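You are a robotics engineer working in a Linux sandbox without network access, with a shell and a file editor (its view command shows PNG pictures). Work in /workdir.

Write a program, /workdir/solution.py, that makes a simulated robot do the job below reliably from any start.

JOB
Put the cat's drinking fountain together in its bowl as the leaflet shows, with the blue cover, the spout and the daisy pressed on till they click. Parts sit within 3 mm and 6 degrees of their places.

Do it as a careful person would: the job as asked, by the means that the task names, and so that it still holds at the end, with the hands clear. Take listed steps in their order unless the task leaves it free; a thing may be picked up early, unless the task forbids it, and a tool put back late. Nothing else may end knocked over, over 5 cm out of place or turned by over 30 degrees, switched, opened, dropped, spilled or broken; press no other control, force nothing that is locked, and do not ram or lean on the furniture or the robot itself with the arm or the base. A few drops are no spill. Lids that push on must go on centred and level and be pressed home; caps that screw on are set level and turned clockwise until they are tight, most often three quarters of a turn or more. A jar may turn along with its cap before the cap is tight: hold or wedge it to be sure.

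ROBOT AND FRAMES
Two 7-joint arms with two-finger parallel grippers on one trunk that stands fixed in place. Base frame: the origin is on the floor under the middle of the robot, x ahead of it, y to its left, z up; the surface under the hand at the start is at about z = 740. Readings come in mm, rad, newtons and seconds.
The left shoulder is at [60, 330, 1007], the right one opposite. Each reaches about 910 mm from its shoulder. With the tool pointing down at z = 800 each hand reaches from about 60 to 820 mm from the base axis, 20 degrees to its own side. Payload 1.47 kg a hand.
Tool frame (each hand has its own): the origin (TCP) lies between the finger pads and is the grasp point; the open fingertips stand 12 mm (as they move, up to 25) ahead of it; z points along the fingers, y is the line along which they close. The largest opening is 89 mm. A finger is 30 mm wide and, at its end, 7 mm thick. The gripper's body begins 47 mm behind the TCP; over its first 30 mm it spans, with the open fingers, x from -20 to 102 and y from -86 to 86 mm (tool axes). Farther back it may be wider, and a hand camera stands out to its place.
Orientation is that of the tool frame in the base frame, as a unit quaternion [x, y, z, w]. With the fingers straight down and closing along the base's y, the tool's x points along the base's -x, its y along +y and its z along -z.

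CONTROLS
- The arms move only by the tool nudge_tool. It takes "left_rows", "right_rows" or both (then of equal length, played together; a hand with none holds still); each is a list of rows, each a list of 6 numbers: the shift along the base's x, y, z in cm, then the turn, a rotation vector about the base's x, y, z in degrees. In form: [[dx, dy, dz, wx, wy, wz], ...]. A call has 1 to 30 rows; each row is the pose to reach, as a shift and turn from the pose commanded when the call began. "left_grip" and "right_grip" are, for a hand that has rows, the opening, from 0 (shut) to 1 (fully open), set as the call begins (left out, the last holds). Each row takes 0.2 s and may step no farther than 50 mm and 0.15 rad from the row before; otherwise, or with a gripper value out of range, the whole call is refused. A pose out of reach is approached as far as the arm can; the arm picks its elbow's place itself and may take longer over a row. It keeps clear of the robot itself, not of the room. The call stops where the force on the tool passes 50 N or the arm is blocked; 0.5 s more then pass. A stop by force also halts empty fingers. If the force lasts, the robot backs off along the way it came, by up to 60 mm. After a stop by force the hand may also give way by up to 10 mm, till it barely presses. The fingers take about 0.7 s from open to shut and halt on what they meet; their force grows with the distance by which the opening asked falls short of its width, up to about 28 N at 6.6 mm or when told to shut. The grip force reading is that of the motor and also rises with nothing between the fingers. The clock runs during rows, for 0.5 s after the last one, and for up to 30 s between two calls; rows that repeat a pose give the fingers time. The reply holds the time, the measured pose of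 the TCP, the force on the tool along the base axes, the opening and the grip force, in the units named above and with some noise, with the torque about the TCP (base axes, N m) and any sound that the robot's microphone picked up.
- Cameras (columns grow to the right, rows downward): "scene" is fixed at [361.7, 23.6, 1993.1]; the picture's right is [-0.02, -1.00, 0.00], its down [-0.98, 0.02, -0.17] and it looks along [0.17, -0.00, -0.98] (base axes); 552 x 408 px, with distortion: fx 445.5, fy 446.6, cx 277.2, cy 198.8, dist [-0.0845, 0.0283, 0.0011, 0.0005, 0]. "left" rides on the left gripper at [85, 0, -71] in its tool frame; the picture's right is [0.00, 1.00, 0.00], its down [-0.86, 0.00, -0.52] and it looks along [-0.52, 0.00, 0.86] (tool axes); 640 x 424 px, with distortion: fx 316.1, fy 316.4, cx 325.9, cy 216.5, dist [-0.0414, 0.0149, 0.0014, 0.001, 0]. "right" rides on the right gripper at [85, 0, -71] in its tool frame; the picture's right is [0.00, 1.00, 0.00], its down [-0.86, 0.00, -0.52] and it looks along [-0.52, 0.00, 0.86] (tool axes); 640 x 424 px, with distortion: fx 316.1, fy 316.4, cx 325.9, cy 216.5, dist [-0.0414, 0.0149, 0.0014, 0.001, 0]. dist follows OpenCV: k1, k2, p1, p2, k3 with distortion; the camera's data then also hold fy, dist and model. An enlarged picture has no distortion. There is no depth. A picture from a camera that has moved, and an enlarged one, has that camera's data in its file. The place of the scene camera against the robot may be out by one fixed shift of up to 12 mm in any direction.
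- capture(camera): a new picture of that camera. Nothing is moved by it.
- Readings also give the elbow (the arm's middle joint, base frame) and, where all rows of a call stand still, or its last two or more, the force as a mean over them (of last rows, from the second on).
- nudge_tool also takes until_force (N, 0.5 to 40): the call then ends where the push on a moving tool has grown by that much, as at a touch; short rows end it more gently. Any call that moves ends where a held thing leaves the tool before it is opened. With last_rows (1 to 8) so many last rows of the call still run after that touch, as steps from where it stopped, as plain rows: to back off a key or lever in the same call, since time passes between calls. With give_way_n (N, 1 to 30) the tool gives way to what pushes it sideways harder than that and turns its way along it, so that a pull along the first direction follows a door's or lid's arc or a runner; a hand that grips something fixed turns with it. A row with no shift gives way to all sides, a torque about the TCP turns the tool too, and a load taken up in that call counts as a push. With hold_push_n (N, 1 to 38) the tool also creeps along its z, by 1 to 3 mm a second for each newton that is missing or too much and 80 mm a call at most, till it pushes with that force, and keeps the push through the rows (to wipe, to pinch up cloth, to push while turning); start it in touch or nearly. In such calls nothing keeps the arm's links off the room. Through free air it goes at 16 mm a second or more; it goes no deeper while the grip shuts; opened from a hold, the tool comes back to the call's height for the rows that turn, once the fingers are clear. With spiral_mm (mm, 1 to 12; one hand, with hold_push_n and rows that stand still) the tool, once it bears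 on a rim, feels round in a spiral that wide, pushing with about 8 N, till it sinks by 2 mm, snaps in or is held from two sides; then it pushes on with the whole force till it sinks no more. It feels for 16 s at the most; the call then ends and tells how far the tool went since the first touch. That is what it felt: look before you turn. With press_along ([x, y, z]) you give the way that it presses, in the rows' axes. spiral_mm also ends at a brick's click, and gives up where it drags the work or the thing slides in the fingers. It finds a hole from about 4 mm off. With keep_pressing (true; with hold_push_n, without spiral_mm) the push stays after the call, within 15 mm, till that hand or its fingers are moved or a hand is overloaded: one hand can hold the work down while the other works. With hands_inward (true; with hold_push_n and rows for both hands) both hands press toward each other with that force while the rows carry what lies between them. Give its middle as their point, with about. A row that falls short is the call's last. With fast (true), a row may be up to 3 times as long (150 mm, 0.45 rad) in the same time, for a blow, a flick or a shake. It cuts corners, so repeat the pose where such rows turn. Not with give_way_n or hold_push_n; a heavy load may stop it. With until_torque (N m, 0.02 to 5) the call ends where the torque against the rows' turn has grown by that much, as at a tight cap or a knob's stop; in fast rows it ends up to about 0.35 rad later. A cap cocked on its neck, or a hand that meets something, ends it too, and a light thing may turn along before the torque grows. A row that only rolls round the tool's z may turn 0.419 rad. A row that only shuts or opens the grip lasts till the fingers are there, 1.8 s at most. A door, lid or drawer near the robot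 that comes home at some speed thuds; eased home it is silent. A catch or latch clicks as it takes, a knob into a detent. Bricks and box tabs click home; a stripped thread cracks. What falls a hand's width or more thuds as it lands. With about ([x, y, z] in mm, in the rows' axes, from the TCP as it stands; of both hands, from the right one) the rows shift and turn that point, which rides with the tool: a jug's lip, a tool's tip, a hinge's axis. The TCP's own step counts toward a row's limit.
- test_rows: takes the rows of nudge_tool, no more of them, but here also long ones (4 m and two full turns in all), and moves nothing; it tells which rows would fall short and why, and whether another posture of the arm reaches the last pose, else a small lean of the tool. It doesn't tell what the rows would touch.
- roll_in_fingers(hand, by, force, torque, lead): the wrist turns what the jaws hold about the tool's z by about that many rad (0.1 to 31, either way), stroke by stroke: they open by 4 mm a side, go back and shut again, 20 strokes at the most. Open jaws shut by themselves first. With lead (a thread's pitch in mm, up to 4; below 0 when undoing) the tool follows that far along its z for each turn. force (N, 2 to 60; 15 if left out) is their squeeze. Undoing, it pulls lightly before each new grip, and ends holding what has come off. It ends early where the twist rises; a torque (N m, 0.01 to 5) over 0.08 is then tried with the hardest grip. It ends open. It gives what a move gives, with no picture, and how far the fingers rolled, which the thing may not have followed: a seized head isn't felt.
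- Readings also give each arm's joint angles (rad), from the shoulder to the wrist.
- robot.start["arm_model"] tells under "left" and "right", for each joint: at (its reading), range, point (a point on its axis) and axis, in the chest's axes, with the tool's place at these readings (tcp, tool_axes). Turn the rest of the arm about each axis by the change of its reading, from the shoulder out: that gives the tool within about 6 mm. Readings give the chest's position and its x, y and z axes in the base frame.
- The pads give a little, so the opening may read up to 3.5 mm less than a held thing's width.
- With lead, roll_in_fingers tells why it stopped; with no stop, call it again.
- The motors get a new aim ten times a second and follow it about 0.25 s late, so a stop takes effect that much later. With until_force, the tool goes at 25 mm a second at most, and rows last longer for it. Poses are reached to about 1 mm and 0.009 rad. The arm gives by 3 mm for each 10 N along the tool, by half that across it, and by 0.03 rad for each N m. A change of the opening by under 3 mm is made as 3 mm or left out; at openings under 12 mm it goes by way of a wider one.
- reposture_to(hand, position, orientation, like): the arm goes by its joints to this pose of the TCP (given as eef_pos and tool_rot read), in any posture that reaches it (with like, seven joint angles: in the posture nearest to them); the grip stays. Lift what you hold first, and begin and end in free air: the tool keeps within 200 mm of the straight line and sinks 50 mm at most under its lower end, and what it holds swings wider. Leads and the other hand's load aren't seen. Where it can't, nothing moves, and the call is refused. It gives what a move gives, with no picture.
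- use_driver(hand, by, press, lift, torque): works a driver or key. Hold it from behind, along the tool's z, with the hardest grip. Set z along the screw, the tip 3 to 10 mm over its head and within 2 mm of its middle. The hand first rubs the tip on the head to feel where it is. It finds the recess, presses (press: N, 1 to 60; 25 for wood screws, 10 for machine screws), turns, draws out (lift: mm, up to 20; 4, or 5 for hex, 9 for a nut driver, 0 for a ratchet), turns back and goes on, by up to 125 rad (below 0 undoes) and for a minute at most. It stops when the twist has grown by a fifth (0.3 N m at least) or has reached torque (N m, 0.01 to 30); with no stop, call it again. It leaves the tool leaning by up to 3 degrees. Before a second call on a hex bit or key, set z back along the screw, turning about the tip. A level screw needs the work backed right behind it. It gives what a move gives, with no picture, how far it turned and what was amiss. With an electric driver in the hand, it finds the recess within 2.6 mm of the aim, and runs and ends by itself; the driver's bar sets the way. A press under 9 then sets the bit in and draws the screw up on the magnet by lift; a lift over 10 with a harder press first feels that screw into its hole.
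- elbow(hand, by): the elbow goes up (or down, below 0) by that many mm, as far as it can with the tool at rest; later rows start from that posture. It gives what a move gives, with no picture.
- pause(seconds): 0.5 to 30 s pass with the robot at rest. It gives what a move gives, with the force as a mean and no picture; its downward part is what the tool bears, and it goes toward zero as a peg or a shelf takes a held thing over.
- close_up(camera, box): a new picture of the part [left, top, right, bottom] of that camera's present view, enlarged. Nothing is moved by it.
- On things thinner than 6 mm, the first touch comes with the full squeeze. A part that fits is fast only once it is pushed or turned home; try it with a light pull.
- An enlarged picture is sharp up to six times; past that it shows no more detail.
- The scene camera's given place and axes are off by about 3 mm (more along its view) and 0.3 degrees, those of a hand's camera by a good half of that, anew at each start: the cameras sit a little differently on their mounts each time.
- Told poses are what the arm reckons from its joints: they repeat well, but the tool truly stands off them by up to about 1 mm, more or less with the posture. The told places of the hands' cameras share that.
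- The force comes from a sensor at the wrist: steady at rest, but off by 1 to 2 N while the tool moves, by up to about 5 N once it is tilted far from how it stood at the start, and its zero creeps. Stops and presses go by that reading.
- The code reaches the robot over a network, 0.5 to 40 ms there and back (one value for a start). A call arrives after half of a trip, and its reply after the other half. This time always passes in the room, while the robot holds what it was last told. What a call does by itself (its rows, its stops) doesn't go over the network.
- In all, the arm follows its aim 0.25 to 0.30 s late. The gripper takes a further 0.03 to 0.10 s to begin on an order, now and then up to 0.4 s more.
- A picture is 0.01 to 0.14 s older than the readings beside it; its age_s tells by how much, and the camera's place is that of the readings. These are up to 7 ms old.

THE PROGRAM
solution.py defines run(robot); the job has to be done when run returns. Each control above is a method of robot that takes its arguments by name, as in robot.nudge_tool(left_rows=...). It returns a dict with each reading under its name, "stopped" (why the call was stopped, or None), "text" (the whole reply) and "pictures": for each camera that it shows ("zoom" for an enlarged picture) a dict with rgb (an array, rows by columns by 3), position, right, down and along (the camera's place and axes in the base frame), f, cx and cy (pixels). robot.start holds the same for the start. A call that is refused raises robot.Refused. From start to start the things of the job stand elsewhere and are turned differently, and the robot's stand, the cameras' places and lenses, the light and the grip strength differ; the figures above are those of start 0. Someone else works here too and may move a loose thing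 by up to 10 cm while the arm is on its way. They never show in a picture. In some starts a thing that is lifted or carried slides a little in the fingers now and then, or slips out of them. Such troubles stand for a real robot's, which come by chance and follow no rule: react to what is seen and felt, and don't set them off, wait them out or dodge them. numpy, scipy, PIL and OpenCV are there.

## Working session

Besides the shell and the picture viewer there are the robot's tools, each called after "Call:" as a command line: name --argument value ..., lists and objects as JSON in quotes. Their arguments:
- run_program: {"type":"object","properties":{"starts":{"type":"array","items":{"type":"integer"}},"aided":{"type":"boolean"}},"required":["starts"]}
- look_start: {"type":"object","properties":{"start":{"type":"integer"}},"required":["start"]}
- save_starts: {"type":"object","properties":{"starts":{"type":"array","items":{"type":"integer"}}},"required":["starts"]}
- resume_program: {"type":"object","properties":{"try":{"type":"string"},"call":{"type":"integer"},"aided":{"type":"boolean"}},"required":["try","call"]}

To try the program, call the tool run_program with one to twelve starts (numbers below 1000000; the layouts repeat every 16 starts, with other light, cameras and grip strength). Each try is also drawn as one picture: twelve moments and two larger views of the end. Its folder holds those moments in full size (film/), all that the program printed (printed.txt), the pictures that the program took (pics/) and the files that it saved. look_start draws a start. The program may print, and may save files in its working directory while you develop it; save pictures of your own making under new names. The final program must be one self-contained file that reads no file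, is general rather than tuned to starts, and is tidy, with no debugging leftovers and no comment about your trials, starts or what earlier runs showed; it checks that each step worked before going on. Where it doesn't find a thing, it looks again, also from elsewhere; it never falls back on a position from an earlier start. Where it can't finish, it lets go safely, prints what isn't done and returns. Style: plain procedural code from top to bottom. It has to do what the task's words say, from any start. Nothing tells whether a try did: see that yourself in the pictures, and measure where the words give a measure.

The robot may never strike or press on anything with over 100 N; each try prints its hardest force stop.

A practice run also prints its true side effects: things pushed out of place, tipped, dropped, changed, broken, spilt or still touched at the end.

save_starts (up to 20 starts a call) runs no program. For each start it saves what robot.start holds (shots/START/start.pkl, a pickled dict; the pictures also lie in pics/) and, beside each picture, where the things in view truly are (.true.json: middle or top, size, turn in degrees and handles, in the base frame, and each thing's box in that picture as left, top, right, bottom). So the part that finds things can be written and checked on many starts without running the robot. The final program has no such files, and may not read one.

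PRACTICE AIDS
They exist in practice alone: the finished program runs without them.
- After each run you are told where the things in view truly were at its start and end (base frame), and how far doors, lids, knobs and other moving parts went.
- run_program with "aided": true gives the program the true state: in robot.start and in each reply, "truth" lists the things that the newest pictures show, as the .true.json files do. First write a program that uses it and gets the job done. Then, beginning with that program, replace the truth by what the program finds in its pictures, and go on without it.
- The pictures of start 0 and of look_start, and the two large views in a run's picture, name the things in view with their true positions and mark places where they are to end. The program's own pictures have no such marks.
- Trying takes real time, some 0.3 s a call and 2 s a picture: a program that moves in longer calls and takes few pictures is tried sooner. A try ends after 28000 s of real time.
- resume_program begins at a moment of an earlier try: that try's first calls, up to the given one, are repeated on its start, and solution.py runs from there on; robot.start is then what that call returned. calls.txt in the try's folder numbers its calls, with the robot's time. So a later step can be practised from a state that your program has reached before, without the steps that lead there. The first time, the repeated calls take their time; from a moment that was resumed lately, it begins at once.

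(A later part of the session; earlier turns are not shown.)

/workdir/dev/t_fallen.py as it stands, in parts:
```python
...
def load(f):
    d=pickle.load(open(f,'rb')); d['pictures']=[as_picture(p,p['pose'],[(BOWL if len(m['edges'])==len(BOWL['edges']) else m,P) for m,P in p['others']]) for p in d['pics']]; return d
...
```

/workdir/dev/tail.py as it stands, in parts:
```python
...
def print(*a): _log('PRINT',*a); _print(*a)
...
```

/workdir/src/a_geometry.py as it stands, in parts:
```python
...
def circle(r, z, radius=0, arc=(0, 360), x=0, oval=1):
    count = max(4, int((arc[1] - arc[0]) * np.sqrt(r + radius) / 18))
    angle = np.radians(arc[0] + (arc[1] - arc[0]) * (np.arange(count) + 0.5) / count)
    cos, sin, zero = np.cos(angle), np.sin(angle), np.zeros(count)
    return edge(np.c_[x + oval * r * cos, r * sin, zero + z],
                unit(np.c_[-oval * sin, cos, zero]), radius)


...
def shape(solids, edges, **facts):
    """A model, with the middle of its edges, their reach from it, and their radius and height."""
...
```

Call:
run_program --starts '[5012,5013,5014,5015,5016,5017,5018,5019,5020,5021,5022,5023]' --aided false

```text
start 5012: the program ran to its end; ended at 826 s after 482 calls; force stops 0; side effects: none; picture: runs/050_start5012/film.png
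truly, at the start (base frame, mm): cordless pump motor middle [734.0, 254.0, 756.0], turned 92.0 degrees; pump rotor middle [409.0, 125.0, 753.0], turned -124.0 degrees; foam ring middle [374.0, -136.0, 749.0], turned 86.0 degrees; filter tray middle [735.0, 455.0, 753.0], turned -118.0 degrees; carbon filter middle [520.0, 307.0, 752.0], turned 153.0 degrees; carbon filter middle [473.0, -307.0, 752.0], turned 60.0 degrees; drinking dish middle [769.0, -248.0, 748.0], turned 64.0 degrees; rotor cover middle [470.0, 121.0, 753.0], turned -130.0 degrees; riser spout middle [568.0, -74.0, 779.0], turned -117.0 degrees; plastic daisy middle [435.0, -28.0, 754.0], turned -57.0 degrees; fountain bowl middle [630.0, 100.0, 785.0], turned -90.0 degrees
truly, at the end (base frame, mm): cordless pump motor middle [629.0, 101.0, 764.0], turned 91.0 degrees; pump rotor middle [630.0, 100.0, 775.0], turned -151.0 degrees; foam ring middle [630.0, 101.0, 787.0], turned 129.0 degrees; filter tray middle [629.0, 100.0, 813.0], turned -90.0 degrees; carbon filter middle [629.0, 142.0, 815.0], turned 90.0 degrees; drinking dish middle [629.0, 101.0, 838.0], turned 79.0 degrees; rotor cover middle [629.0, 101.0, 792.0], turned -116.0 degrees; riser spout middle [629.0, 101.0, 832.0], turned -103.0 degrees; plastic daisy middle [629.0, 101.0, 875.0], turned -30.0 degrees
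Setback: the foam ring doesn't sit in the fingers as it should.
Setback: the dish is no longer where it was.
The fountain is together.

start 5013: the program ran to its end; ended at 771 s after 447 calls; force stops 0; side effects: none; picture: runs/050_start5013/film.png
truly, at the start (base frame, mm): cordless pump motor middle [609.0, 270.0, 756.0], turned -58.0 degrees; pump rotor middle [777.0, 176.0, 753.0], turned -129.0 degrees; foam ring middle [462.0, 102.0, 749.0], turned 110.0 degrees; filter tray middle [749.0, 473.0, 753.0], turned 1.0 degrees; carbon filter middle [407.0, 215.0, 752.0], turned -84.0 degrees; carbon filter middle [572.0, -231.0, 752.0], turned 22.0 degrees; drinking dish middle [788.0, -247.0, 748.0], turned 17.0 degrees; rotor cover middle [565.0, 456.0, 753.0], turned -37.0 degrees; riser spout middle [556.0, -38.0, 779.0], turned -101.0 degrees; plastic daisy middle [431.0, -55.0, 754.0], turned 44.0 degrees; fountain bowl middle [630.0, 100.0, 785.0], turned -90.0 degrees
truly, at the end (base frame, mm): cordless pump motor middle [629.0, 101.0, 764.0], turned -89.0 degrees; pump rotor middle [630.0, 100.0, 775.0], turned -147.0 degrees; foam ring middle [629.0, 101.0, 787.0], turned 155.0 degrees; filter tray middle [630.0, 99.0, 813.0], turned -90.0 degrees; carbon filter middle [630.0, 57.0, 815.0], turned -91.0 degrees; carbon filter middle [631.0, 142.0, 815.0], turned 90.0 degrees; drinking dish middle [629.0, 100.0, 838.0], turned 47.0 degrees; rotor cover middle [629.0, 101.0, 792.0], turned -67.0 degrees; riser spout middle [629.0, 101.0, 832.0], turned -86.0 degrees; plastic daisy middle [629.0, 101.0, 875.0], turned 90.0 degrees
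The fountain is together.

start 5014: the program ran to its end; ended at 803 s after 473 calls; force stops 0; side effects: none; picture: runs/050_start5014/film.png
truly, at the start (base frame, mm): cordless pump motor middle [721.0, 116.0, 756.0], turned 43.0 degrees; pump rotor middle [546.0, 85.0, 753.0], turned -147.0 degrees; foam ring middle [811.0, -45.0, 749.0], turned -117.0 degrees; filter tray middle [768.0, 337.0, 753.0], turned 115.0 degrees; carbon filter middle [433.0, -10.0, 752.0], turned 173.0 degrees; carbon filter middle [527.0, -347.0, 752.0], turned -28.0 degrees; drinking dish middle [745.0, -379.0, 748.0], turned 61.0 degrees; rotor cover middle [476.0, 342.0, 753.0], turned -38.0 degrees; riser spout middle [594.0, -195.0, 779.0], turned -65.0 degrees; plastic daisy middle [464.0, -206.0, 754.0], turned 109.0 degrees; fountain bowl middle [630.0, -50.0, 785.0], turned -90.0 degrees
truly, at the end (base frame, mm): cordless pump motor middle [630.0, -50.0, 764.0], turned 89.0 degrees; pump rotor middle [631.0, -51.0, 775.0], turned -150.0 degrees; foam ring middle [630.0, -50.0, 787.0], turned -117.0 degrees; filter tray middle [630.0, -51.0, 813.0], turned 90.0 degrees; carbon filter middle [630.0, -93.0, 815.0], turned -90.0 degrees; carbon filter middle [630.0, -9.0, 815.0], turned 90.0 degrees; drinking dish middle [630.0, -51.0, 838.0], turned 76.0 degrees; rotor cover middle [630.0, -50.0, 792.0], turned -68.0 degrees; riser spout middle [630.0, -50.0, 832.0], turned -49.0 degrees; plastic daisy middle [630.0, -50.0, 875.0], turned 90.0 degrees
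Setback: the tray slipped out of the fingers.
The fountain is together.

start 5015: the program ran to its end; ended at 806 s after 481 calls; force stops 0; side effects: none; picture: runs/050_start5015/film.png
truly, at the start (base frame, mm): cordless pump motor middle [439.0, -53.0, 756.0], turned 65.0 degrees; pump rotor middle [474.0, 113.0, 753.0], turned -163.0 degrees; foam ring middle [648.0, -221.0, 749.0], turned -171.0 degrees; filter tray middle [741.0, 196.0, 753.0], turned 0.0 degrees; carbon filter middle [512.0, 343.0, 752.0], turned -177.0 degrees; carbon filter middle [449.0, -173.0, 752.0], turned 69.0 degrees; drinking dish middle [751.0, -398.0, 748.0], turned -102.0 degrees; rotor cover middle [597.0, 248.0, 753.0], turned 172.0 degrees; riser spout middle [754.0, -62.0, 779.0], turned -67.0 degrees; plastic daisy middle [816.0, -75.0, 754.0], turned -10.0 degrees; fountain bowl middle [630.0, 0.0, 785.0], turned -90.0 degrees
truly, at the end (base frame, mm): cordless pump motor middle [630.0, -1.0, 764.0], turned 90.0 degrees; pump rotor middle [630.0, -1.0, 775.0], turned -148.0 degrees; foam ring middle [630.0, -1.0, 787.0], turned 172.0 degrees; filter tray middle [631.0, -1.0, 813.0], turned 90.0 degrees; carbon filter middle [631.0, 41.0, 815.0], turned 90.0 degrees; carbon filter middle [631.0, -43.0, 815.0], turned -90.0 degrees; drinking dish middle [630.0, -1.0, 838.0], turned -73.0 degrees; rotor cover middle [630.0, -1.0, 792.0], turned 157.0 degrees; riser spout middle [630.0, -1.0, 832.0], turned -25.0 degrees; plastic daisy middle [630.0, -1.0, 875.0], turned 29.0 degrees
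Setback: the second filter is no longer where it was.
The fountain is together.

start 5016: the program ran to its end; ended at 869 s after 495 calls; force stops 0; side effects: none; picture: runs/050_start5016/film.png
truly, at the start (base frame, mm): cordless pump motor middle [622.0, 360.0, 756.0], turned -98.0 degrees; pump rotor middle [525.0, -115.0, 753.0], turned -63.0 degrees; foam ring middle [543.0, -199.0, 749.0], turned 171.0 degrees; filter tray middle [795.0, 262.0, 753.0], turned 93.0 degrees; carbon filter middle [457.0, 39.0, 752.0], turned -180.0 degrees; carbon filter middle [461.0, -357.0, 752.0], turned -167.0 degrees; drinking dish middle [710.0, -440.0, 748.0], turned -121.0 degrees; rotor cover middle [591.0, 194.0, 753.0], turned -27.0 degrees; riser spout middle [721.0, -191.0, 779.0], turned -60.0 degrees; plastic daisy middle [824.0, -59.0, 754.0], turned -113.0 degrees; fountain bowl middle [680.0, -50.0, 785.0], turned -90.0 degrees
truly, at the end (base frame, mm): cordless pump motor middle [680.0, -50.0, 764.0], turned -90.0 degrees; pump rotor middle [679.0, -51.0, 775.0], turned -35.0 degrees; foam ring middle [679.0, -50.0, 787.0], turned 157.0 degrees; filter tray middle [679.0, -49.0, 813.0], turned 90.0 degrees; carbon filter middle [679.0, -7.0, 815.0], turned 90.0 degrees; carbon filter middle [679.0, -91.0, 815.0], turned -90.0 degrees; drinking dish middle [680.0, -51.0, 838.0], turned -76.0 degrees; rotor cover middle [680.0, -50.0, 792.0], turned -40.0 degrees; riser spout middle [680.0, -50.0, 832.0], turned -44.0 degrees; plastic daisy middle [680.0, -50.0, 875.0], turned -150.0 degrees
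Setback: the tray slipped out of the fingers.
Setback: the daisy is no longer where it was.
The fountain is together.

start 5017: the program ran to its end; ended at 763 s after 449 calls; force stops 0; side effects: none; picture: runs/050_start5017/film.png
truly, at the start (base frame, mm): cordless pump motor middle [716.0, 192.0, 756.0], turned -54.0 degrees; pump rotor middle [481.0, 356.0, 753.0], turned 164.0 degrees; foam ring middle [823.0, -106.0, 749.0], turned -103.0 degrees; filter tray middle [808.0, 339.0, 753.0], turned 83.0 degrees; carbon filter middle [440.0, 69.0, 752.0], turned 169.0 degrees; carbon filter middle [490.0, -274.0, 752.0], turned -50.0 degrees; drinking dish middle [733.0, -278.0, 748.0], turned 78.0 degrees; rotor cover middle [486.0, 217.0, 753.0], turned 37.0 degrees; riser spout middle [638.0, -131.0, 779.0], turned -66.0 degrees; plastic daisy middle [565.0, -91.0, 754.0], turned 177.0 degrees; fountain bowl middle [630.0, 50.0, 785.0], turned -90.0 degrees
truly, at the end (base frame, mm): cordless pump motor middle [630.0, 50.0, 764.0], turned -90.0 degrees; pump rotor middle [630.0, 49.0, 775.0], turned 151.0 degrees; foam ring middle [630.0, 51.0, 787.0], turned -89.0 degrees; filter tray middle [631.0, 50.0, 813.0], turned 90.0 degrees; carbon filter middle [631.0, 92.0, 815.0], turned 89.0 degrees; carbon filter middle [631.0, 8.0, 815.0], turned -90.0 degrees; drinking dish middle [630.0, 50.0, 838.0], turned 108.0 degrees; rotor cover middle [630.0, 50.0, 792.0], turned 22.0 degrees; riser spout middle [630.0, 50.0, 832.0], turned -51.0 degrees; plastic daisy middle [630.0, 50.0, 875.0], turned -90.0 degrees
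The fountain is together.

start 5018: the program ran to its end; ended at 781 s after 455 calls; force stops 0; side effects: none; picture: runs/050_start5018/film.png
truly, at the start (base frame, mm): cordless pump motor middle [364.0, 338.0, 756.0], turned 150.0 degrees; pump rotor middle [460.0, 135.0, 753.0], turned -130.0 degrees; foam ring middle [477.0, 45.0, 749.0], turned 62.0 degrees; filter tray middle [733.0, 398.0, 753.0], turned 36.0 degrees; carbon filter middle [512.0, 386.0, 752.0], turned 30.0 degrees; carbon filter middle [443.0, -281.0, 752.0], turned -170.0 degrees; drinking dish middle [695.0, -283.0, 748.0], turned -167.0 degrees; rotor cover middle [842.0, 82.0, 753.0], turned -58.0 degrees; riser spout middle [767.0, 2.0, 779.0], turned -96.0 degrees; plastic daisy middle [578.0, -86.0, 754.0], turned -166.0 degrees; fountain bowl middle [630.0, 100.0, 785.0], turned -90.0 degrees
truly, at the end (base frame, mm): cordless pump motor middle [630.0, 99.0, 764.0], turned 90.0 degrees; pump rotor middle [629.0, 99.0, 775.0], turned -149.0 degrees; foam ring middle [630.0, 99.0, 787.0], turned 93.0 degrees; filter tray middle [630.0, 100.0, 813.0], turned 90.0 degrees; carbon filter middle [630.0, 142.0, 815.0], turned 90.0 degrees; drinking dish middle [630.0, 99.0, 838.0], turned -122.0 degrees; riser spout middle [630.0, 99.0, 832.0], turned -96.0 degrees; plastic daisy middle [630.0, 99.0, 875.0], turned -150.0 degrees
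The fountain is together.

start 5019: the program ran to its end; ended at 758 s after 446 calls; force stops 0; side effects: none; picture: runs/050_start5019/film.png
truly, at the start (base frame, mm): cordless pump motor middle [534.0, -140.0, 756.0], turned 12.0 degrees; pump rotor middle [669.0, 163.0, 753.0], turned 146.0 degrees; foam ring middle [442.0, 38.0, 749.0], turned 179.0 degrees; filter tray middle [743.0, 326.0, 753.0], turned 96.0 degrees; carbon filter middle [534.0, 424.0, 752.0], turned -50.0 degrees; carbon filter middle [522.0, -313.0, 752.0], turned -115.0 degrees; drinking dish middle [865.0, -377.0, 748.0], turned 172.0 degrees; rotor cover middle [543.0, 130.0, 753.0], turned 174.0 degrees; riser spout middle [684.0, -168.0, 779.0], turned -110.0 degrees; plastic daisy middle [770.0, 88.0, 754.0], turned 169.0 degrees; fountain bowl middle [630.0, 0.0, 785.0], turned -90.0 degrees
truly, at the end (base frame, mm): cordless pump motor middle [630.0, -1.0, 764.0], turned 90.0 degrees; pump rotor middle [631.0, -1.0, 775.0], turned 91.0 degrees; foam ring middle [631.0, -1.0, 787.0], turned 134.0 degrees; filter tray middle [630.0, 0.0, 813.0], turned 90.0 degrees; carbon filter middle [629.0, 43.0, 815.0], turned 90.0 degrees; carbon filter middle [631.0, -42.0, 815.0], turned -90.0 degrees; drinking dish middle [631.0, -1.0, 838.0], turned 172.0 degrees; rotor cover middle [630.0, -1.0, 792.0], turned 113.0 degrees; riser spout middle [630.0, -1.0, 832.0], turned -80.0 degrees; plastic daisy middle [630.0, -1.0, 875.0], turned -151.0 degrees
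The fountain is together.

start 5020: the program ran to its end; ended at 856 s after 522 calls; force stops 0; side effects: none; picture: runs/050_start5020/film.png
truly, at the start (base frame, mm): cordless pump motor middle [802.0, 95.0, 756.0], turned 84.0 degrees; pump rotor middle [406.0, 117.0, 753.0], turned -43.0 degrees; foam ring middle [545.0, -129.0, 749.0], turned 116.0 degrees; filter tray middle [688.0, 436.0, 753.0], turned -25.0 degrees; carbon filter middle [375.0, 343.0, 752.0], turned 50.0 degrees; carbon filter middle [391.0, -138.0, 752.0], turned 64.0 degrees; drinking dish middle [761.0, -279.0, 748.0], turned 138.0 degrees; rotor cover middle [791.0, 271.0, 753.0], turned 145.0 degrees; riser spout middle [653.0, -63.0, 779.0], turned -67.0 degrees; plastic daisy middle [464.0, 1.0, 754.0], turned 144.0 degrees; fountain bowl middle [630.0, 100.0, 785.0], turned -90.0 degrees
truly, at the end (base frame, mm): cordless pump motor middle [631.0, 100.0, 764.0], turned 90.0 degrees; pump rotor middle [630.0, 100.0, 775.0], turned -31.0 degrees; foam ring middle [631.0, 100.0, 787.0], turned 163.0 degrees; filter tray middle [631.0, 99.0, 813.0], turned -90.0 degrees; carbon filter middle [632.0, 57.0, 815.0], turned -90.0 degrees; carbon filter middle [631.0, 140.0, 815.0], turned 90.0 degrees; drinking dish middle [631.0, 100.0, 838.0], turned 169.0 degrees; rotor cover middle [631.0, 100.0, 792.0], turned 115.0 degrees; riser spout middle [631.0, 100.0, 832.0], turned -53.0 degrees; plastic daisy middle [631.0, 100.0, 875.0], turned -150.0 degrees
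Setback: the tray is no longer where it was.
The fountain is together.

start 5021: the program ran to its end; ended at 753 s after 435 calls; force stops 0; side effects: none; picture: runs/050_start5021/film.png
truly, at the start (base frame, mm): cordless pump motor middle [388.0, 91.0, 756.0], turned -67.0 degrees; pump rotor middle [808.0, 3.0, 753.0], turned 138.0 degrees; foam ring middle [796.0, -140.0, 749.0], turned 32.0 degrees; filter tray middle [733.0, 253.0, 753.0], turned 176.0 degrees; carbon filter middle [558.0, 144.0, 752.0], turned -6.0 degrees; carbon filter middle [437.0, -350.0, 752.0], turned 7.0 degrees; drinking dish middle [693.0, -440.0, 748.0], turned 36.0 degrees; rotor cover middle [477.0, 4.0, 753.0], turned 48.0 degrees; riser spout middle [655.0, -224.0, 779.0], turned -77.0 degrees; plastic daisy middle [557.0, -249.0, 754.0], turned 40.0 degrees; fountain bowl middle [630.0, -100.0, 785.0], turned -90.0 degrees
truly, at the end (base frame, mm): cordless pump motor middle [629.0, -99.0, 764.0], turned -90.0 degrees; pump rotor middle [630.0, -100.0, 775.0], turned 150.0 degrees; filter tray middle [630.0, -100.0, 813.0], turned -90.0 degrees; carbon filter middle [630.0, -142.0, 815.0], turned -90.0 degrees; carbon filter middle [630.0, -57.0, 815.0], turned 90.0 degrees; drinking dish middle [630.0, -99.0, 838.0], turned 66.0 degrees; rotor cover middle [629.0, -99.0, 792.0], turned 24.0 degrees; riser spout middle [629.0, -99.0, 832.0], turned -3.0 degrees; plastic daisy middle [629.0, -99.0, 875.0], turned 30.0 degrees
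The fountain is together.

start 5022: the program ran to its end; ended at 784 s after 455 calls; force stops 0; side effects: none; picture: runs/050_start5022/film.png
truly, at the start (base frame, mm): cordless pump motor middle [721.0, 191.0, 756.0], turned 133.0 degrees; pump rotor middle [620.0, 253.0, 753.0], turned -6.0 degrees; foam ring middle [462.0, -23.0, 749.0], turned 12.0 degrees; filter tray middle [774.0, 388.0, 753.0], turned 160.0 degrees; carbon filter middle [418.0, 310.0, 752.0], turned 55.0 degrees; carbon filter middle [479.0, -270.0, 752.0], turned 69.0 degrees; drinking dish middle [742.0, -375.0, 748.0], turned 20.0 degrees; rotor cover middle [500.0, 106.0, 753.0], turned -66.0 degrees; riser spout middle [687.0, -134.0, 779.0], turned -119.0 degrees; plastic daisy middle [822.0, 120.0, 754.0], turned 177.0 degrees; fountain bowl middle [630.0, 50.0, 785.0], turned -90.0 degrees
truly, at the end (base frame, mm): cordless pump motor middle [630.0, 51.0, 764.0], turned 90.0 degrees; pump rotor middle [630.0, 51.0, 775.0], turned -29.0 degrees; filter tray middle [631.0, 50.0, 813.0], turned 90.0 degrees; carbon filter middle [632.0, 92.0, 815.0], turned 90.0 degrees; drinking dish middle [629.0, 51.0, 838.0], turned 50.0 degrees; plastic daisy middle [630.0, 51.0, 875.0], turned -149.0 degrees
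The fountain is together.

start 5023: the program ran to its end; ended at 1117 s after 615 calls; force stops 0; side effects: none; picture: runs/050_start5023/film.png
truly, at the start (base frame, mm): cordless pump motor middle [523.0, 152.0, 756.0], turned -141.0 degrees; pump rotor middle [749.0, -143.0, 753.0], turned 159.0 degrees; foam ring middle [781.0, -38.0, 749.0], turned -107.0 degrees; filter tray middle [731.0, 337.0, 753.0], turned -160.0 degrees; carbon filter middle [458.0, 295.0, 752.0], turned 16.0 degrees; carbon filter middle [437.0, 5.0, 752.0], turned -174.0 degrees; drinking dish middle [696.0, -445.0, 748.0], turned 49.0 degrees; rotor cover middle [777.0, 83.0, 753.0], turned 71.0 degrees; riser spout middle [656.0, -188.0, 779.0], turned -103.0 degrees; plastic daisy middle [542.0, -232.0, 754.0], turned -24.0 degrees; fountain bowl middle [630.0, 0.0, 785.0], turned -90.0 degrees
truly, at the end (base frame, mm): cordless pump motor middle [630.0, 1.0, 764.0], turned -90.0 degrees; pump rotor middle [630.0, 0.0, 775.0], turned 147.0 degrees; filter tray middle [630.0, 0.0, 813.0], turned -90.0 degrees; carbon filter middle [630.0, -42.0, 815.0], turned -90.0 degrees; carbon filter middle [630.0, 42.0, 815.0], turned 89.0 degrees; drinking dish middle [630.0, 1.0, 838.0], turned 97.0 degrees; rotor cover middle [630.0, 1.0, 792.0], turned 42.0 degrees; riser spout middle [630.0, 1.0, 832.0], turned -89.0 degrees; plastic daisy middle [630.0, 1.0, 875.0], turned -90.0 degrees
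Setback: the motor is no longer where it was.
Setback: the tray slipped out of the fingers.
Setback: the second filter slipped out of the fingers.
Setback: the daisy doesn't sit in the fingers as it should.
Setback: the daisy is no longer where it was.
Setback: the daisy doesn't sit in the fingers as it should.
Setback: the daisy is no longer where it was.
The fountain is together.
```

```bash
cd /workdir && cat src/[a-z]_*.py | cmp - solution.py && cmp solution.py runs/050_start5023/solution.py && echo same && rm -rf keep/src_050 && cp -r src keep/src_050 && python3 -c "
import cv2,numpy as np,glob
fs=sorted(glob.glob('runs/050_start5023/pics/*_zoom.png')); print(len(fs)); fs=fs[-48:]
ims=[]
for f in fs:
    i=cv2.resize(cv2.imread(f),(195,129),interpolation=cv2.INTER_AREA); cv2.putText(i,f.split('/')[-1][:3],(2,14),0,0.5,(0,255,0),1); ims.append(i)
cv2.imwrite('/tmp/m.png',np.vstack([np.hstack(ims[k:k+8]) for k in range(0,48,8)]))"
```

```text
same
154
```

View /tmp/m.png

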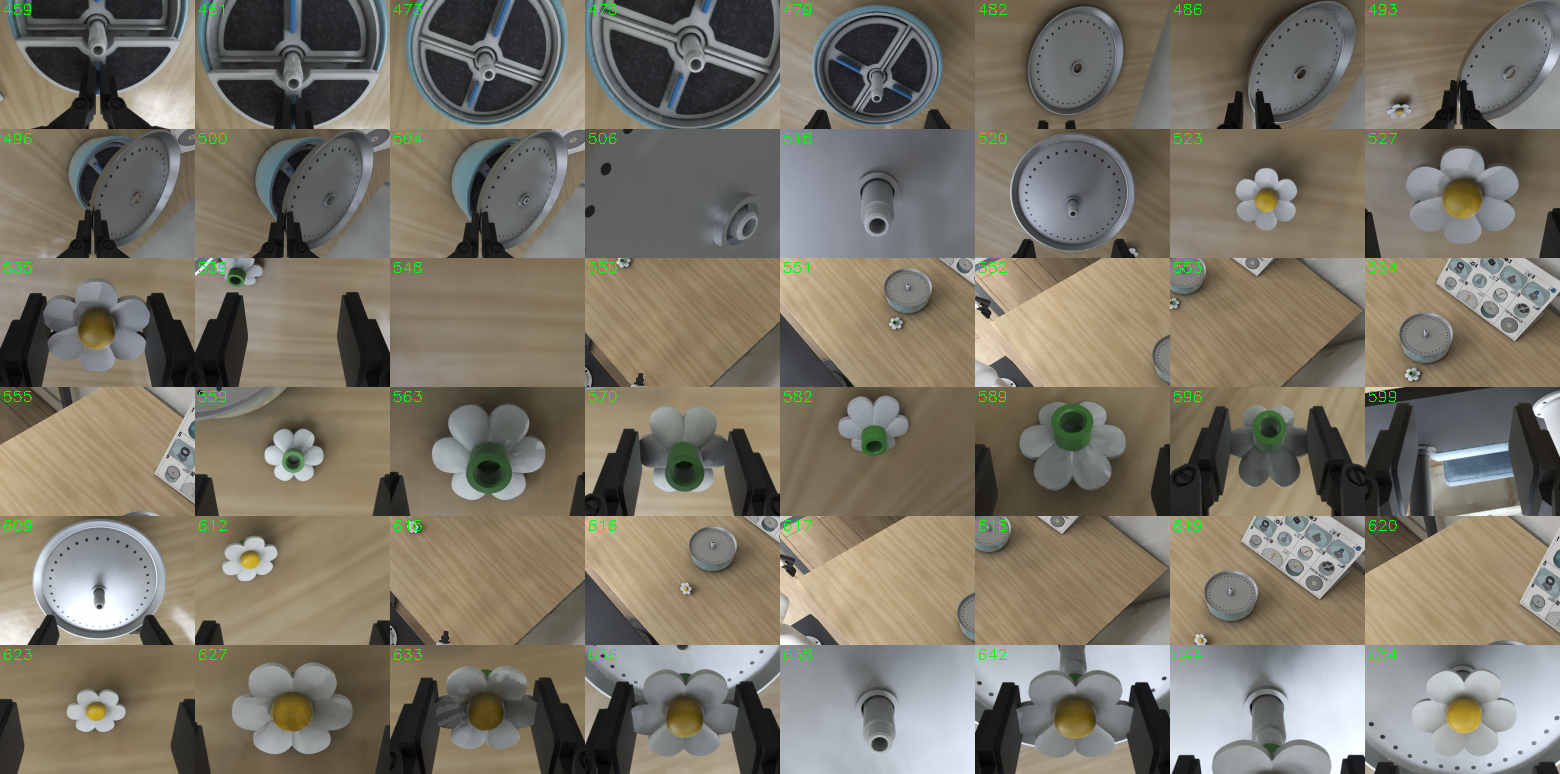

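```bash
cd /workdir && cat > dev/hidden.py <<'E'
import cv2,numpy as np,glob,json,sys
BY=[0,0,-50,-100,100,100,-50,0,-50,50,100,0,100,-100,50,0]
rows=[]
for run in sys.argv[1:]:
    k=int(run.split('start')[1])%16; b=np.array([680 if k==8 else 630,BY[k],820.]); A=[]
    for f in sorted(glob.glob(f'runs/{run}/pics/*_zoom.json')):
        d=json.load(open(f)); v=b-np.array(d['position']); z=v@d['along']
        if not 100<z<500: continue
        u=np.array([v@d['right'],v@d['down']])/z*d['f']+[d['cx'],d['cy']]; r=90*d['f']/z
        if abs(u[0]-320)<90 and abs(u[1]-212)<90 and 120<r<230:
            im=cv2.imread(f[:-4]+'png'); m=np.zeros(im.shape[:2],np.uint8); cv2.circle(m,(int(u[0]),int(u[1])),int(.75*r),1,-1)
            p=im[m>0].astype(float); A.append((f,im,np.mean(p[:,0]>1.25*p[:,2]),np.mean(p.max(1)<0.45*np.median(im[m==0].max(1)))))
    bowl=[a for a in A if a[2]>0.35][-1]; later=[a for a in A if a[0]>bowl[0]]; filt=max(later,key=lambda a:a[3])
    last=cv2.imread(sorted(glob.glob(f'runs/{run}/pics/*_zoom.png'))[-1])
    col=[cv2.resize(i,(310,205),interpolation=cv2.INTER_AREA) for i in (bowl[1],filt[1],last)]
    cv2.putText(col[0],run[-4:],(2,18),0,0.6,(0,255,0),2); rows.append(np.vstack(col))
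cv2.imwrite('/tmp/m.png',np.hstack(rows))
E
python3 dev/hidden.py 050_start5012 050_start5018 050_start5021 050_start5022 050_start5023
```

```text
(no output)
```

View /tmp/m.png

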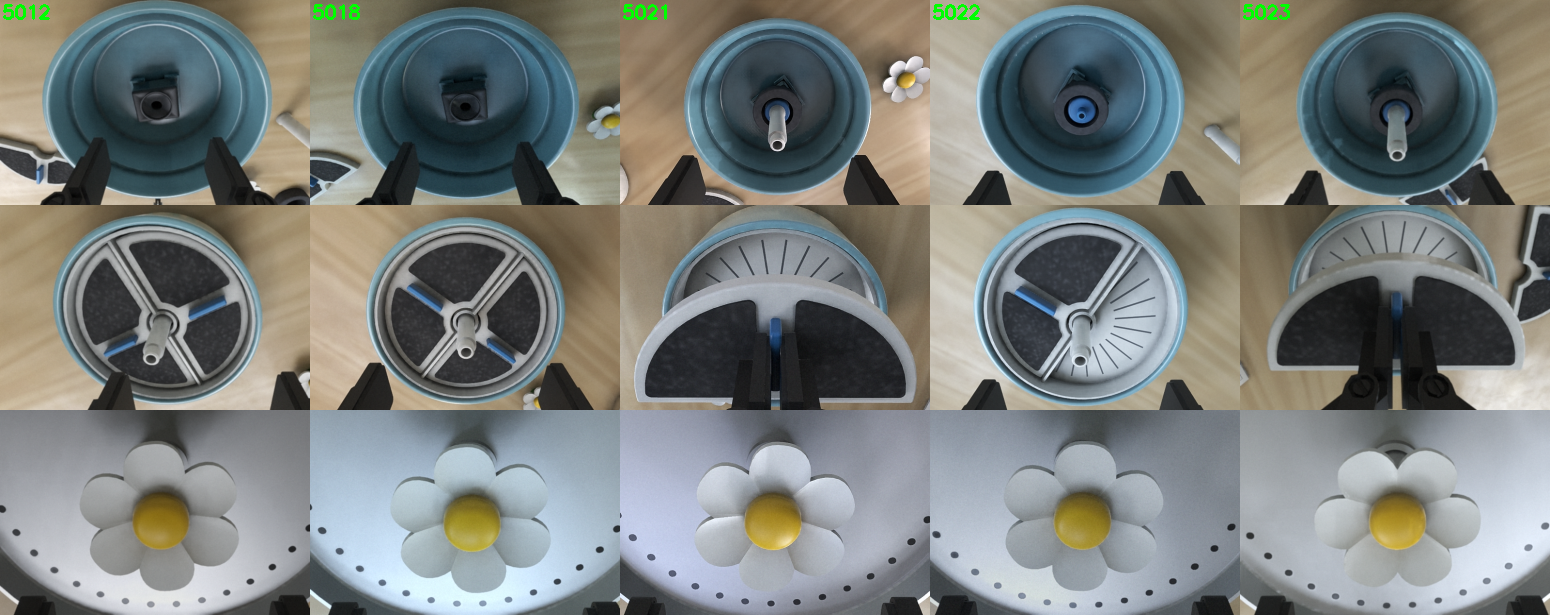

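```bash
cd /workdir && python3 -c "
import cv2,numpy as np,glob
def strip(run,sl):
    fs=sorted(glob.glob(f'runs/{run}/pics/*_zoom.png'))[sl]; ims=[]
    for f in fs:
        i=cv2.resize(cv2.imread(f),(195,129),interpolation=cv2.INTER_AREA); cv2.putText(i,run[-4:]+' '+f.split('/')[-1][:3],(2,14),0,0.5,(0,255,0),1); ims.append(i)
    return np.hstack(ims)
cv2.imwrite('/tmp/m.png',np.vstack([strip('050_start5022',slice(-25,-17)),strip('050_start5018',slice(30,38)),strip('050_start5012',slice(35,43)),strip('050_start5012',slice(43,51))]))"
```

```text
(no output)
```

View /tmp/m.png

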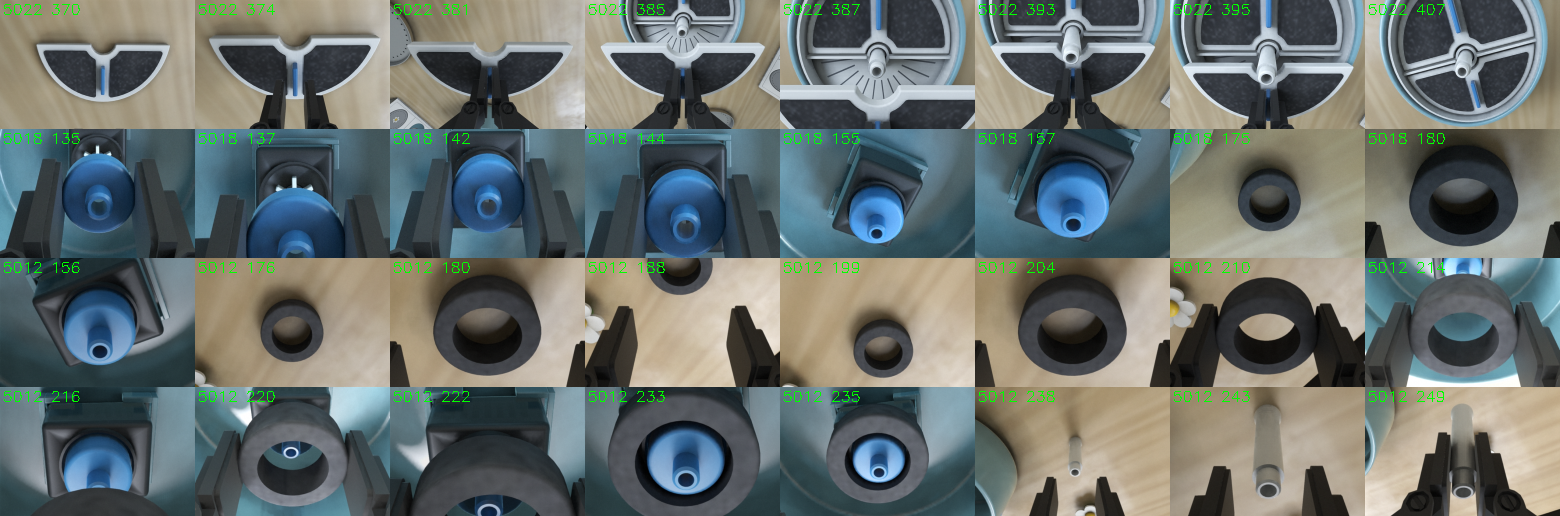

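Call:
run_program --starts '[5024,5025,5026,5027,5028,5029,5030,5031,5032,5033]' --aided false

```text
start 5024: the program ran to its end; ended at 1650 s after 653 calls; force stops 0; side effects: none; picture: runs/051_start5024/film.png
truly, at the start (base frame, mm): cordless pump motor middle [555.0, 206.0, 756.0], turned 174.0 degrees; pump rotor middle [425.0, -96.0, 753.0], turned -178.0 degrees; foam ring middle [462.0, 99.0, 749.0], turned -107.0 degrees; filter tray middle [768.0, 250.0, 753.0], turned 12.0 degrees; carbon filter middle [575.0, 386.0, 752.0], turned 163.0 degrees; carbon filter middle [486.0, -357.0, 752.0], turned -124.0 degrees; drinking dish middle [839.0, -380.0, 748.0], turned 30.0 degrees; rotor cover middle [490.0, -96.0, 753.0], turned 33.0 degrees; riser spout middle [569.0, -146.0, 779.0], turned -101.0 degrees; plastic daisy middle [836.0, -29.0, 754.0], turned 122.0 degrees; fountain bowl middle [630.0, 0.0, 785.0], turned -90.0 degrees
truly, at the end (base frame, mm): cordless pump motor middle [630.0, 1.0, 764.0], turned 90.0 degrees; pump rotor middle [630.0, 1.0, 775.0], turned -148.0 degrees; foam ring middle [630.0, 1.0, 787.0], turned -136.0 degrees; filter tray middle [768.0, 250.0, 753.0], turned 12.0 degrees; carbon filter middle [575.0, 386.0, 752.0], turned 163.0 degrees; carbon filter middle [486.0, -357.0, 752.0], turned -124.0 degrees; drinking dish middle [839.0, -380.0, 748.0], turned 30.0 degrees; rotor cover middle [630.0, 1.0, 792.0], turned 18.0 degrees; riser spout middle [569.0, -146.0, 779.0], turned -101.0 degrees; plastic daisy middle [836.0, -29.0, 754.0], turned 122.0 degrees
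Setback: the motor is no longer where it was.
Setback: the motor slipped out of the fingers.
Setback: the bowl is no longer where it was.
Setback: the foam ring is no longer where it was.
Setback: the foam ring is no longer where it was.
Setback: the foam ring is no longer where it was.
Setback: the foam ring is no longer where it was.
Giving up: the foam ring can't be found.
Not done: the foam ring is not in place; the spout is not in place; the tray is not in place; the first filter is not in place; the second filter is not in place; the dish is not in place; the daisy is not in place.

start 5025: the program ran to its end; ended at 993 s after 562 calls; force stops 0; side effects: none; picture: runs/051_start5025/film.png
truly, at the start (base frame, mm): cordless pump motor middle [435.0, -12.0, 756.0], turned -124.0 degrees; pump rotor middle [570.0, 207.0, 753.0], turned -173.0 degrees; foam ring middle [465.0, -128.0, 749.0], turned 32.0 degrees; filter tray middle [732.0, 308.0, 753.0], turned -95.0 degrees; carbon filter middle [368.0, 253.0, 752.0], turned -97.0 degrees; carbon filter middle [506.0, -360.0, 752.0], turned 146.0 degrees; drinking dish middle [752.0, -349.0, 748.0], turned 91.0 degrees; rotor cover middle [814.0, -72.0, 753.0], turned -102.0 degrees; riser spout middle [751.0, -51.0, 779.0], turned -56.0 degrees; plastic daisy middle [707.0, 162.0, 754.0], turned -147.0 degrees; fountain bowl middle [630.0, 0.0, 785.0], turned -90.0 degrees
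truly, at the end (base frame, mm): cordless pump motor middle [630.0, 0.0, 764.0], turned -89.0 degrees; pump rotor middle [629.0, 0.0, 775.0], turned 149.0 degrees; foam ring middle [629.0, 0.0, 787.0], turned 16.0 degrees; filter tray middle [630.0, 0.0, 813.0], turned -90.0 degrees; carbon filter middle [630.0, 42.0, 815.0], turned 90.0 degrees; carbon filter middle [631.0, -43.0, 815.0], turned -90.0 degrees; drinking dish middle [630.0, 0.0, 838.0], turned 121.0 degrees; rotor cover middle [630.0, 0.0, 792.0], turned -73.0 degrees; riser spout middle [630.0, 0.0, 832.0], turned -11.0 degrees; plastic daisy middle [630.0, 0.0, 875.0], turned -90.0 degrees
Setback: the tray is no longer where it was.
Setback: the daisy doesn't sit in the fingers as it should.
Setback: the daisy is no longer where it was.
Setback: the daisy doesn't sit in the fingers as it should.
Setback: the daisy is no longer where it was.
The fountain is together.

start 5026: the program ran to its end; ended at 886 s after 508 calls; force stops 0; side effects: none; picture: runs/051_start5026/film.png
truly, at the start (base frame, mm): cordless pump motor middle [478.0, -19.0, 756.0], turned -91.0 degrees; pump rotor middle [800.0, 94.0, 753.0], turned -105.0 degrees; foam ring middle [486.0, -134.0, 749.0], turned 83.0 degrees; filter tray middle [795.0, 249.0, 753.0], turned -12.0 degrees; carbon filter middle [534.0, 219.0, 752.0], turned -46.0 degrees; carbon filter middle [398.0, -314.0, 752.0], turned -95.0 degrees; drinking dish middle [701.0, -494.0, 748.0], turned -106.0 degrees; rotor cover middle [769.0, 14.0, 753.0], turned -177.0 degrees; riser spout middle [540.0, -222.0, 779.0], turned -115.0 degrees; plastic daisy middle [619.0, -284.0, 754.0], turned 73.0 degrees; fountain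 bowl middle [630.0, -50.0, 785.0], turned -90.0 degrees
truly, at the end (base frame, mm): cordless pump motor middle [631.0, -50.0, 764.0], turned -90.0 degrees; pump rotor middle [631.0, -51.0, 775.0], turned -84.0 degrees; foam ring middle [631.0, -50.0, 787.0], turned 103.0 degrees; filter tray middle [630.0, -51.0, 813.0], turned -90.0 degrees; carbon filter middle [630.0, -9.0, 815.0], turned 90.0 degrees; carbon filter middle [630.0, -93.0, 815.0], turned -90.0 degrees; drinking dish middle [631.0, -49.0, 838.0], turned -75.0 degrees; rotor cover middle [631.0, -50.0, 792.0], turned 151.0 degrees; riser spout middle [631.0, -50.0, 832.0], turned -85.0 degrees; plastic daisy middle [631.0, -50.0, 875.0], turned 90.0 degrees
Setback: the second filter slipped out of the fingers.
The fountain is together.

start 5027: the program ran to its end; ended at 825 s after 472 calls; force stops 0; side effects: none; picture: runs/051_start5027/film.png
truly, at the start (base frame, mm): cordless pump motor middle [724.0, 83.0, 756.0], turned 92.0 degrees; pump rotor middle [582.0, 83.0, 753.0], turned -11.0 degrees; foam ring middle [451.0, 99.0, 749.0], turned -78.0 degrees; filter tray middle [846.0, 248.0, 753.0], turned -95.0 degrees; carbon filter middle [498.0, 232.0, 752.0], turned 93.0 degrees; carbon filter middle [387.0, -248.0, 752.0], turned -104.0 degrees; drinking dish middle [740.0, -508.0, 748.0], turned 83.0 degrees; rotor cover middle [473.0, -122.0, 753.0], turned -15.0 degrees; riser spout middle [657.0, -228.0, 779.0], turned -115.0 degrees; plastic daisy middle [774.0, -64.0, 754.0], turned 112.0 degrees; fountain bowl middle [630.0, -100.0, 785.0], turned -90.0 degrees
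truly, at the end (base frame, mm): cordless pump motor middle [630.0, -100.0, 764.0], turned 91.0 degrees; pump rotor middle [631.0, -99.0, 775.0], turned -37.0 degrees; foam ring middle [631.0, -100.0, 787.0], turned -122.0 degrees; filter tray middle [631.0, -99.0, 813.0], turned -90.0 degrees; carbon filter middle [631.0, -57.0, 815.0], turned 90.0 degrees; carbon filter middle [632.0, -141.0, 815.0], turned -90.0 degrees; drinking dish middle [630.0, -100.0, 838.0], turned 113.0 degrees; rotor cover middle [630.0, -100.0, 792.0], turned -30.0 degrees; riser spout middle [630.0, -100.0, 832.0], turned -41.0 degrees; plastic daisy middle [630.0, -100.0, 875.0], turned 90.0 degrees
Setback: the first filter slipped out of the fingers.
The fountain is together.

start 5028: the program ran to its end; ended at 904 s after 530 calls; force stops 0; side effects: none; picture: runs/051_start5028/film.png
truly, at the start (base frame, mm): cordless pump motor middle [734.0, 253.0, 756.0], turned 92.0 degrees; pump rotor middle [409.0, 125.0, 753.0], turned -124.0 degrees; foam ring middle [374.0, -137.0, 749.0], turned 86.0 degrees; filter tray middle [735.0, 455.0, 753.0], turned -118.0 degrees; carbon filter middle [520.0, 306.0, 752.0], turned 153.0 degrees; carbon filter middle [473.0, -308.0, 752.0], turned 60.0 degrees; drinking dish middle [769.0, -249.0, 748.0], turned 64.0 degrees; rotor cover middle [470.0, 121.0, 753.0], turned -130.0 degrees; riser spout middle [568.0, -75.0, 779.0], turned -117.0 degrees; plastic daisy middle [435.0, -28.0, 754.0], turned -57.0 degrees; fountain bowl middle [630.0, 100.0, 785.0], turned -90.0 degrees
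truly, at the end (base frame, mm): cordless pump motor middle [631.0, 99.0, 764.0], turned 90.0 degrees; pump rotor middle [630.0, 99.0, 775.0], turned -145.0 degrees; foam ring middle [631.0, 99.0, 787.0], turned 145.0 degrees; filter tray middle [631.0, 99.0, 813.0], turned -90.0 degrees; carbon filter middle [631.0, 141.0, 815.0], turned 90.0 degrees; drinking dish middle [631.0, 99.0, 838.0], turned 94.0 degrees; rotor cover middle [631.0, 99.0, 792.0], turned -88.0 degrees; riser spout middle [631.0, 99.0, 832.0], turned -103.0 degrees; plastic daisy middle [631.0, 99.0, 875.0], turned -30.0 degrees
Setback: the second filter slipped out of the fingers.
Setback: the dish slipped out of the fingers.
Setback: the dish slipped out of the fingers.
Setback: the daisy doesn't sit in the fingers as it should.
The fountain is together.

start 5029: the program ran to its end; ended at 829 s after 477 calls; force stops 0; side effects: none; picture: runs/051_start5029/film.png
truly, at the start (base frame, mm): cordless pump motor middle [608.0, 270.0, 756.0], turned -58.0 degrees; pump rotor middle [777.0, 176.0, 753.0], turned -129.0 degrees; foam ring middle [462.0, 102.0, 749.0], turned 110.0 degrees; filter tray middle [749.0, 474.0, 753.0], turned 1.0 degrees; carbon filter middle [407.0, 215.0, 752.0], turned -84.0 degrees; carbon filter middle [572.0, -231.0, 752.0], turned 22.0 degrees; drinking dish middle [788.0, -247.0, 748.0], turned 17.0 degrees; rotor cover middle [565.0, 457.0, 753.0], turned -37.0 degrees; riser spout middle [556.0, -38.0, 779.0], turned -101.0 degrees; plastic daisy middle [431.0, -55.0, 754.0], turned 44.0 degrees; fountain bowl middle [630.0, 100.0, 785.0], turned -90.0 degrees
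truly, at the end (base frame, mm): cordless pump motor middle [630.0, 100.0, 764.0], turned -89.0 degrees; pump rotor middle [630.0, 101.0, 775.0], turned -149.0 degrees; foam ring middle [630.0, 100.0, 787.0], turned 155.0 degrees; filter tray middle [630.0, 99.0, 813.0], turned -90.0 degrees; carbon filter middle [629.0, 58.0, 815.0], turned -91.0 degrees; carbon filter middle [631.0, 142.0, 815.0], turned 90.0 degrees; drinking dish middle [630.0, 100.0, 838.0], turned 47.0 degrees; rotor cover middle [630.0, 100.0, 792.0], turned -65.0 degrees; riser spout middle [630.0, 100.0, 832.0], turned -85.0 degrees; plastic daisy middle [630.0, 100.0, 875.0], turned 89.0 degrees
Setback: the second filter slipped out of the fingers.
The fountain is together.

start 5030: the program ran to its end; ended at 863 s after 521 calls; force stops 0; side effects: none; picture: runs/051_start5030/film.png
truly, at the start (base frame, mm): cordless pump motor middle [721.0, 116.0, 756.0], turned 43.0 degrees; pump rotor middle [546.0, 85.0, 753.0], turned -147.0 degrees; foam ring middle [811.0, -45.0, 749.0], turned -117.0 degrees; filter tray middle [768.0, 337.0, 753.0], turned 115.0 degrees; carbon filter middle [433.0, -10.0, 752.0], turned 173.0 degrees; carbon filter middle [526.0, -347.0, 752.0], turned -28.0 degrees; drinking dish middle [745.0, -379.0, 748.0], turned 61.0 degrees; rotor cover middle [476.0, 342.0, 753.0], turned -38.0 degrees; riser spout middle [594.0, -195.0, 779.0], turned -65.0 degrees; plastic daisy middle [464.0, -206.0, 754.0], turned 109.0 degrees; fountain bowl middle [630.0, -50.0, 785.0], turned -90.0 degrees
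truly, at the end (base frame, mm): cordless pump motor middle [628.0, -54.0, 764.0], turned 94.0 degrees; pump rotor middle [627.0, -55.0, 775.0], turned -143.0 degrees; foam ring middle [628.0, -53.0, 787.0], turned -112.0 degrees; filter tray middle [628.0, -56.0, 813.0], turned 92.0 degrees; carbon filter middle [630.0, -99.0, 815.0], turned -86.0 degrees; carbon filter middle [624.0, -14.0, 815.0], turned 93.0 degrees; drinking dish middle [628.0, -53.0, 838.0], turned 73.0 degrees; rotor cover middle [628.0, -54.0, 792.0], turned -64.0 degrees; riser spout middle [628.0, -54.0, 832.0], turned -47.0 degrees; plastic daisy middle [628.0, -54.0, 875.0], turned 90.0 degrees
Setback: the motor is no longer where it was.
Setback: the dish sits askew.
The fountain is together.

start 5031: the program ran to its end; ended at 751 s after 451 calls; force stops 0; side effects: none; picture: runs/051_start5031/film.png
truly, at the start (base frame, mm): cordless pump motor middle [439.0, -53.0, 756.0], turned 65.0 degrees; pump rotor middle [474.0, 113.0, 753.0], turned -163.0 degrees; foam ring middle [648.0, -221.0, 749.0], turned -171.0 degrees; filter tray middle [741.0, 196.0, 753.0], turned 0.0 degrees; carbon filter middle [512.0, 343.0, 752.0], turned -177.0 degrees; carbon filter middle [449.0, -173.0, 752.0], turned 69.0 degrees; drinking dish middle [751.0, -398.0, 748.0], turned -102.0 degrees; rotor cover middle [597.0, 248.0, 753.0], turned 172.0 degrees; riser spout middle [754.0, -62.0, 779.0], turned -67.0 degrees; plastic daisy middle [816.0, -75.0, 754.0], turned -10.0 degrees; fountain bowl middle [630.0, 0.0, 785.0], turned -90.0 degrees
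truly, at the end (base frame, mm): cordless pump motor middle [629.0, 1.0, 764.0], turned 89.0 degrees; pump rotor middle [630.0, 1.0, 775.0], turned -149.0 degrees; foam ring middle [629.0, 1.0, 787.0], turned 173.0 degrees; filter tray middle [630.0, 0.0, 813.0], turned 90.0 degrees; carbon filter middle [630.0, 42.0, 815.0], turned 90.0 degrees; carbon filter middle [630.0, -42.0, 815.0], turned -90.0 degrees; drinking dish middle [630.0, 1.0, 838.0], turned -72.0 degrees; rotor cover middle [629.0, 1.0, 792.0], turned 158.0 degrees; plastic daisy middle [629.0, 1.0, 875.0], turned 30.0 degrees
The fountain is together.

start 5032: the program ran to its end; ended at 870 s after 510 calls; force stops 0; side effects: none; picture: runs/051_start5032/film.png
truly, at the start (base frame, mm): cordless pump motor middle [622.0, 360.0, 756.0], turned -98.0 degrees; pump rotor middle [525.0, -115.0, 753.0], turned -63.0 degrees; foam ring middle [543.0, -199.0, 749.0], turned 171.0 degrees; filter tray middle [795.0, 262.0, 753.0], turned 93.0 degrees; carbon filter middle [457.0, 39.0, 752.0], turned -180.0 degrees; carbon filter middle [461.0, -357.0, 752.0], turned -167.0 degrees; drinking dish middle [710.0, -440.0, 748.0], turned -121.0 degrees; rotor cover middle [591.0, 194.0, 753.0], turned -27.0 degrees; riser spout middle [721.0, -191.0, 779.0], turned -60.0 degrees; plastic daisy middle [824.0, -59.0, 754.0], turned -113.0 degrees; fountain bowl middle [680.0, -50.0, 785.0], turned -90.0 degrees
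truly, at the end (base frame, mm): cordless pump motor middle [680.0, -51.0, 764.0], turned -90.0 degrees; pump rotor middle [680.0, -50.0, 775.0], turned -31.0 degrees; foam ring middle [680.0, -51.0, 787.0], turned -158.0 degrees; filter tray middle [679.0, -50.0, 813.0], turned 91.0 degrees; carbon filter middle [679.0, -92.0, 815.0], turned -89.0 degrees; carbon filter middle [679.0, -8.0, 815.0], turned 91.0 degrees; drinking dish middle [680.0, -51.0, 838.0], turned -90.0 degrees; rotor cover middle [680.0, -51.0, 792.0], turned -42.0 degrees; plastic daisy middle [680.0, -51.0, 875.0], turned -149.0 degrees
Setback: the foam ring is no longer where it was.
The fountain is together.

start 5033: the program ran to its end; ended at 777 s after 463 calls; force stops 0; side effects: none; picture: runs/051_start5033/film.png
truly, at the start (base frame, mm): cordless pump motor middle [716.0, 192.0, 756.0], turned -54.0 degrees; pump rotor middle [481.0, 356.0, 753.0], turned 164.0 degrees; foam ring middle [823.0, -106.0, 749.0], turned -103.0 degrees; filter tray middle [808.0, 339.0, 753.0], turned 83.0 degrees; carbon filter middle [440.0, 69.0, 752.0], turned 169.0 degrees; carbon filter middle [490.0, -274.0, 752.0], turned -50.0 degrees; drinking dish middle [733.0, -278.0, 748.0], turned 78.0 degrees; rotor cover middle [486.0, 217.0, 753.0], turned 37.0 degrees; riser spout middle [638.0, -131.0, 779.0], turned -66.0 degrees; plastic daisy middle [565.0, -91.0, 754.0], turned 177.0 degrees; fountain bowl middle [630.0, 50.0, 785.0], turned -90.0 degrees
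truly, at the end (base frame, mm): cordless pump motor middle [631.0, 50.0, 764.0], turned -90.0 degrees; pump rotor middle [630.0, 49.0, 775.0], turned 146.0 degrees; filter tray middle [631.0, 49.0, 813.0], turned 90.0 degrees; carbon filter middle [631.0, 92.0, 815.0], turned 90.0 degrees; carbon filter middle [631.0, 8.0, 815.0], turned -90.0 degrees; drinking dish middle [631.0, 50.0, 838.0], turned 123.0 degrees; rotor cover middle [631.0, 50.0, 792.0], turned 22.0 degrees; riser spout middle [631.0, 50.0, 832.0], turned -52.0 degrees; plastic daisy middle [631.0, 50.0, 875.0], turned -91.0 degrees
The fountain is together.
```

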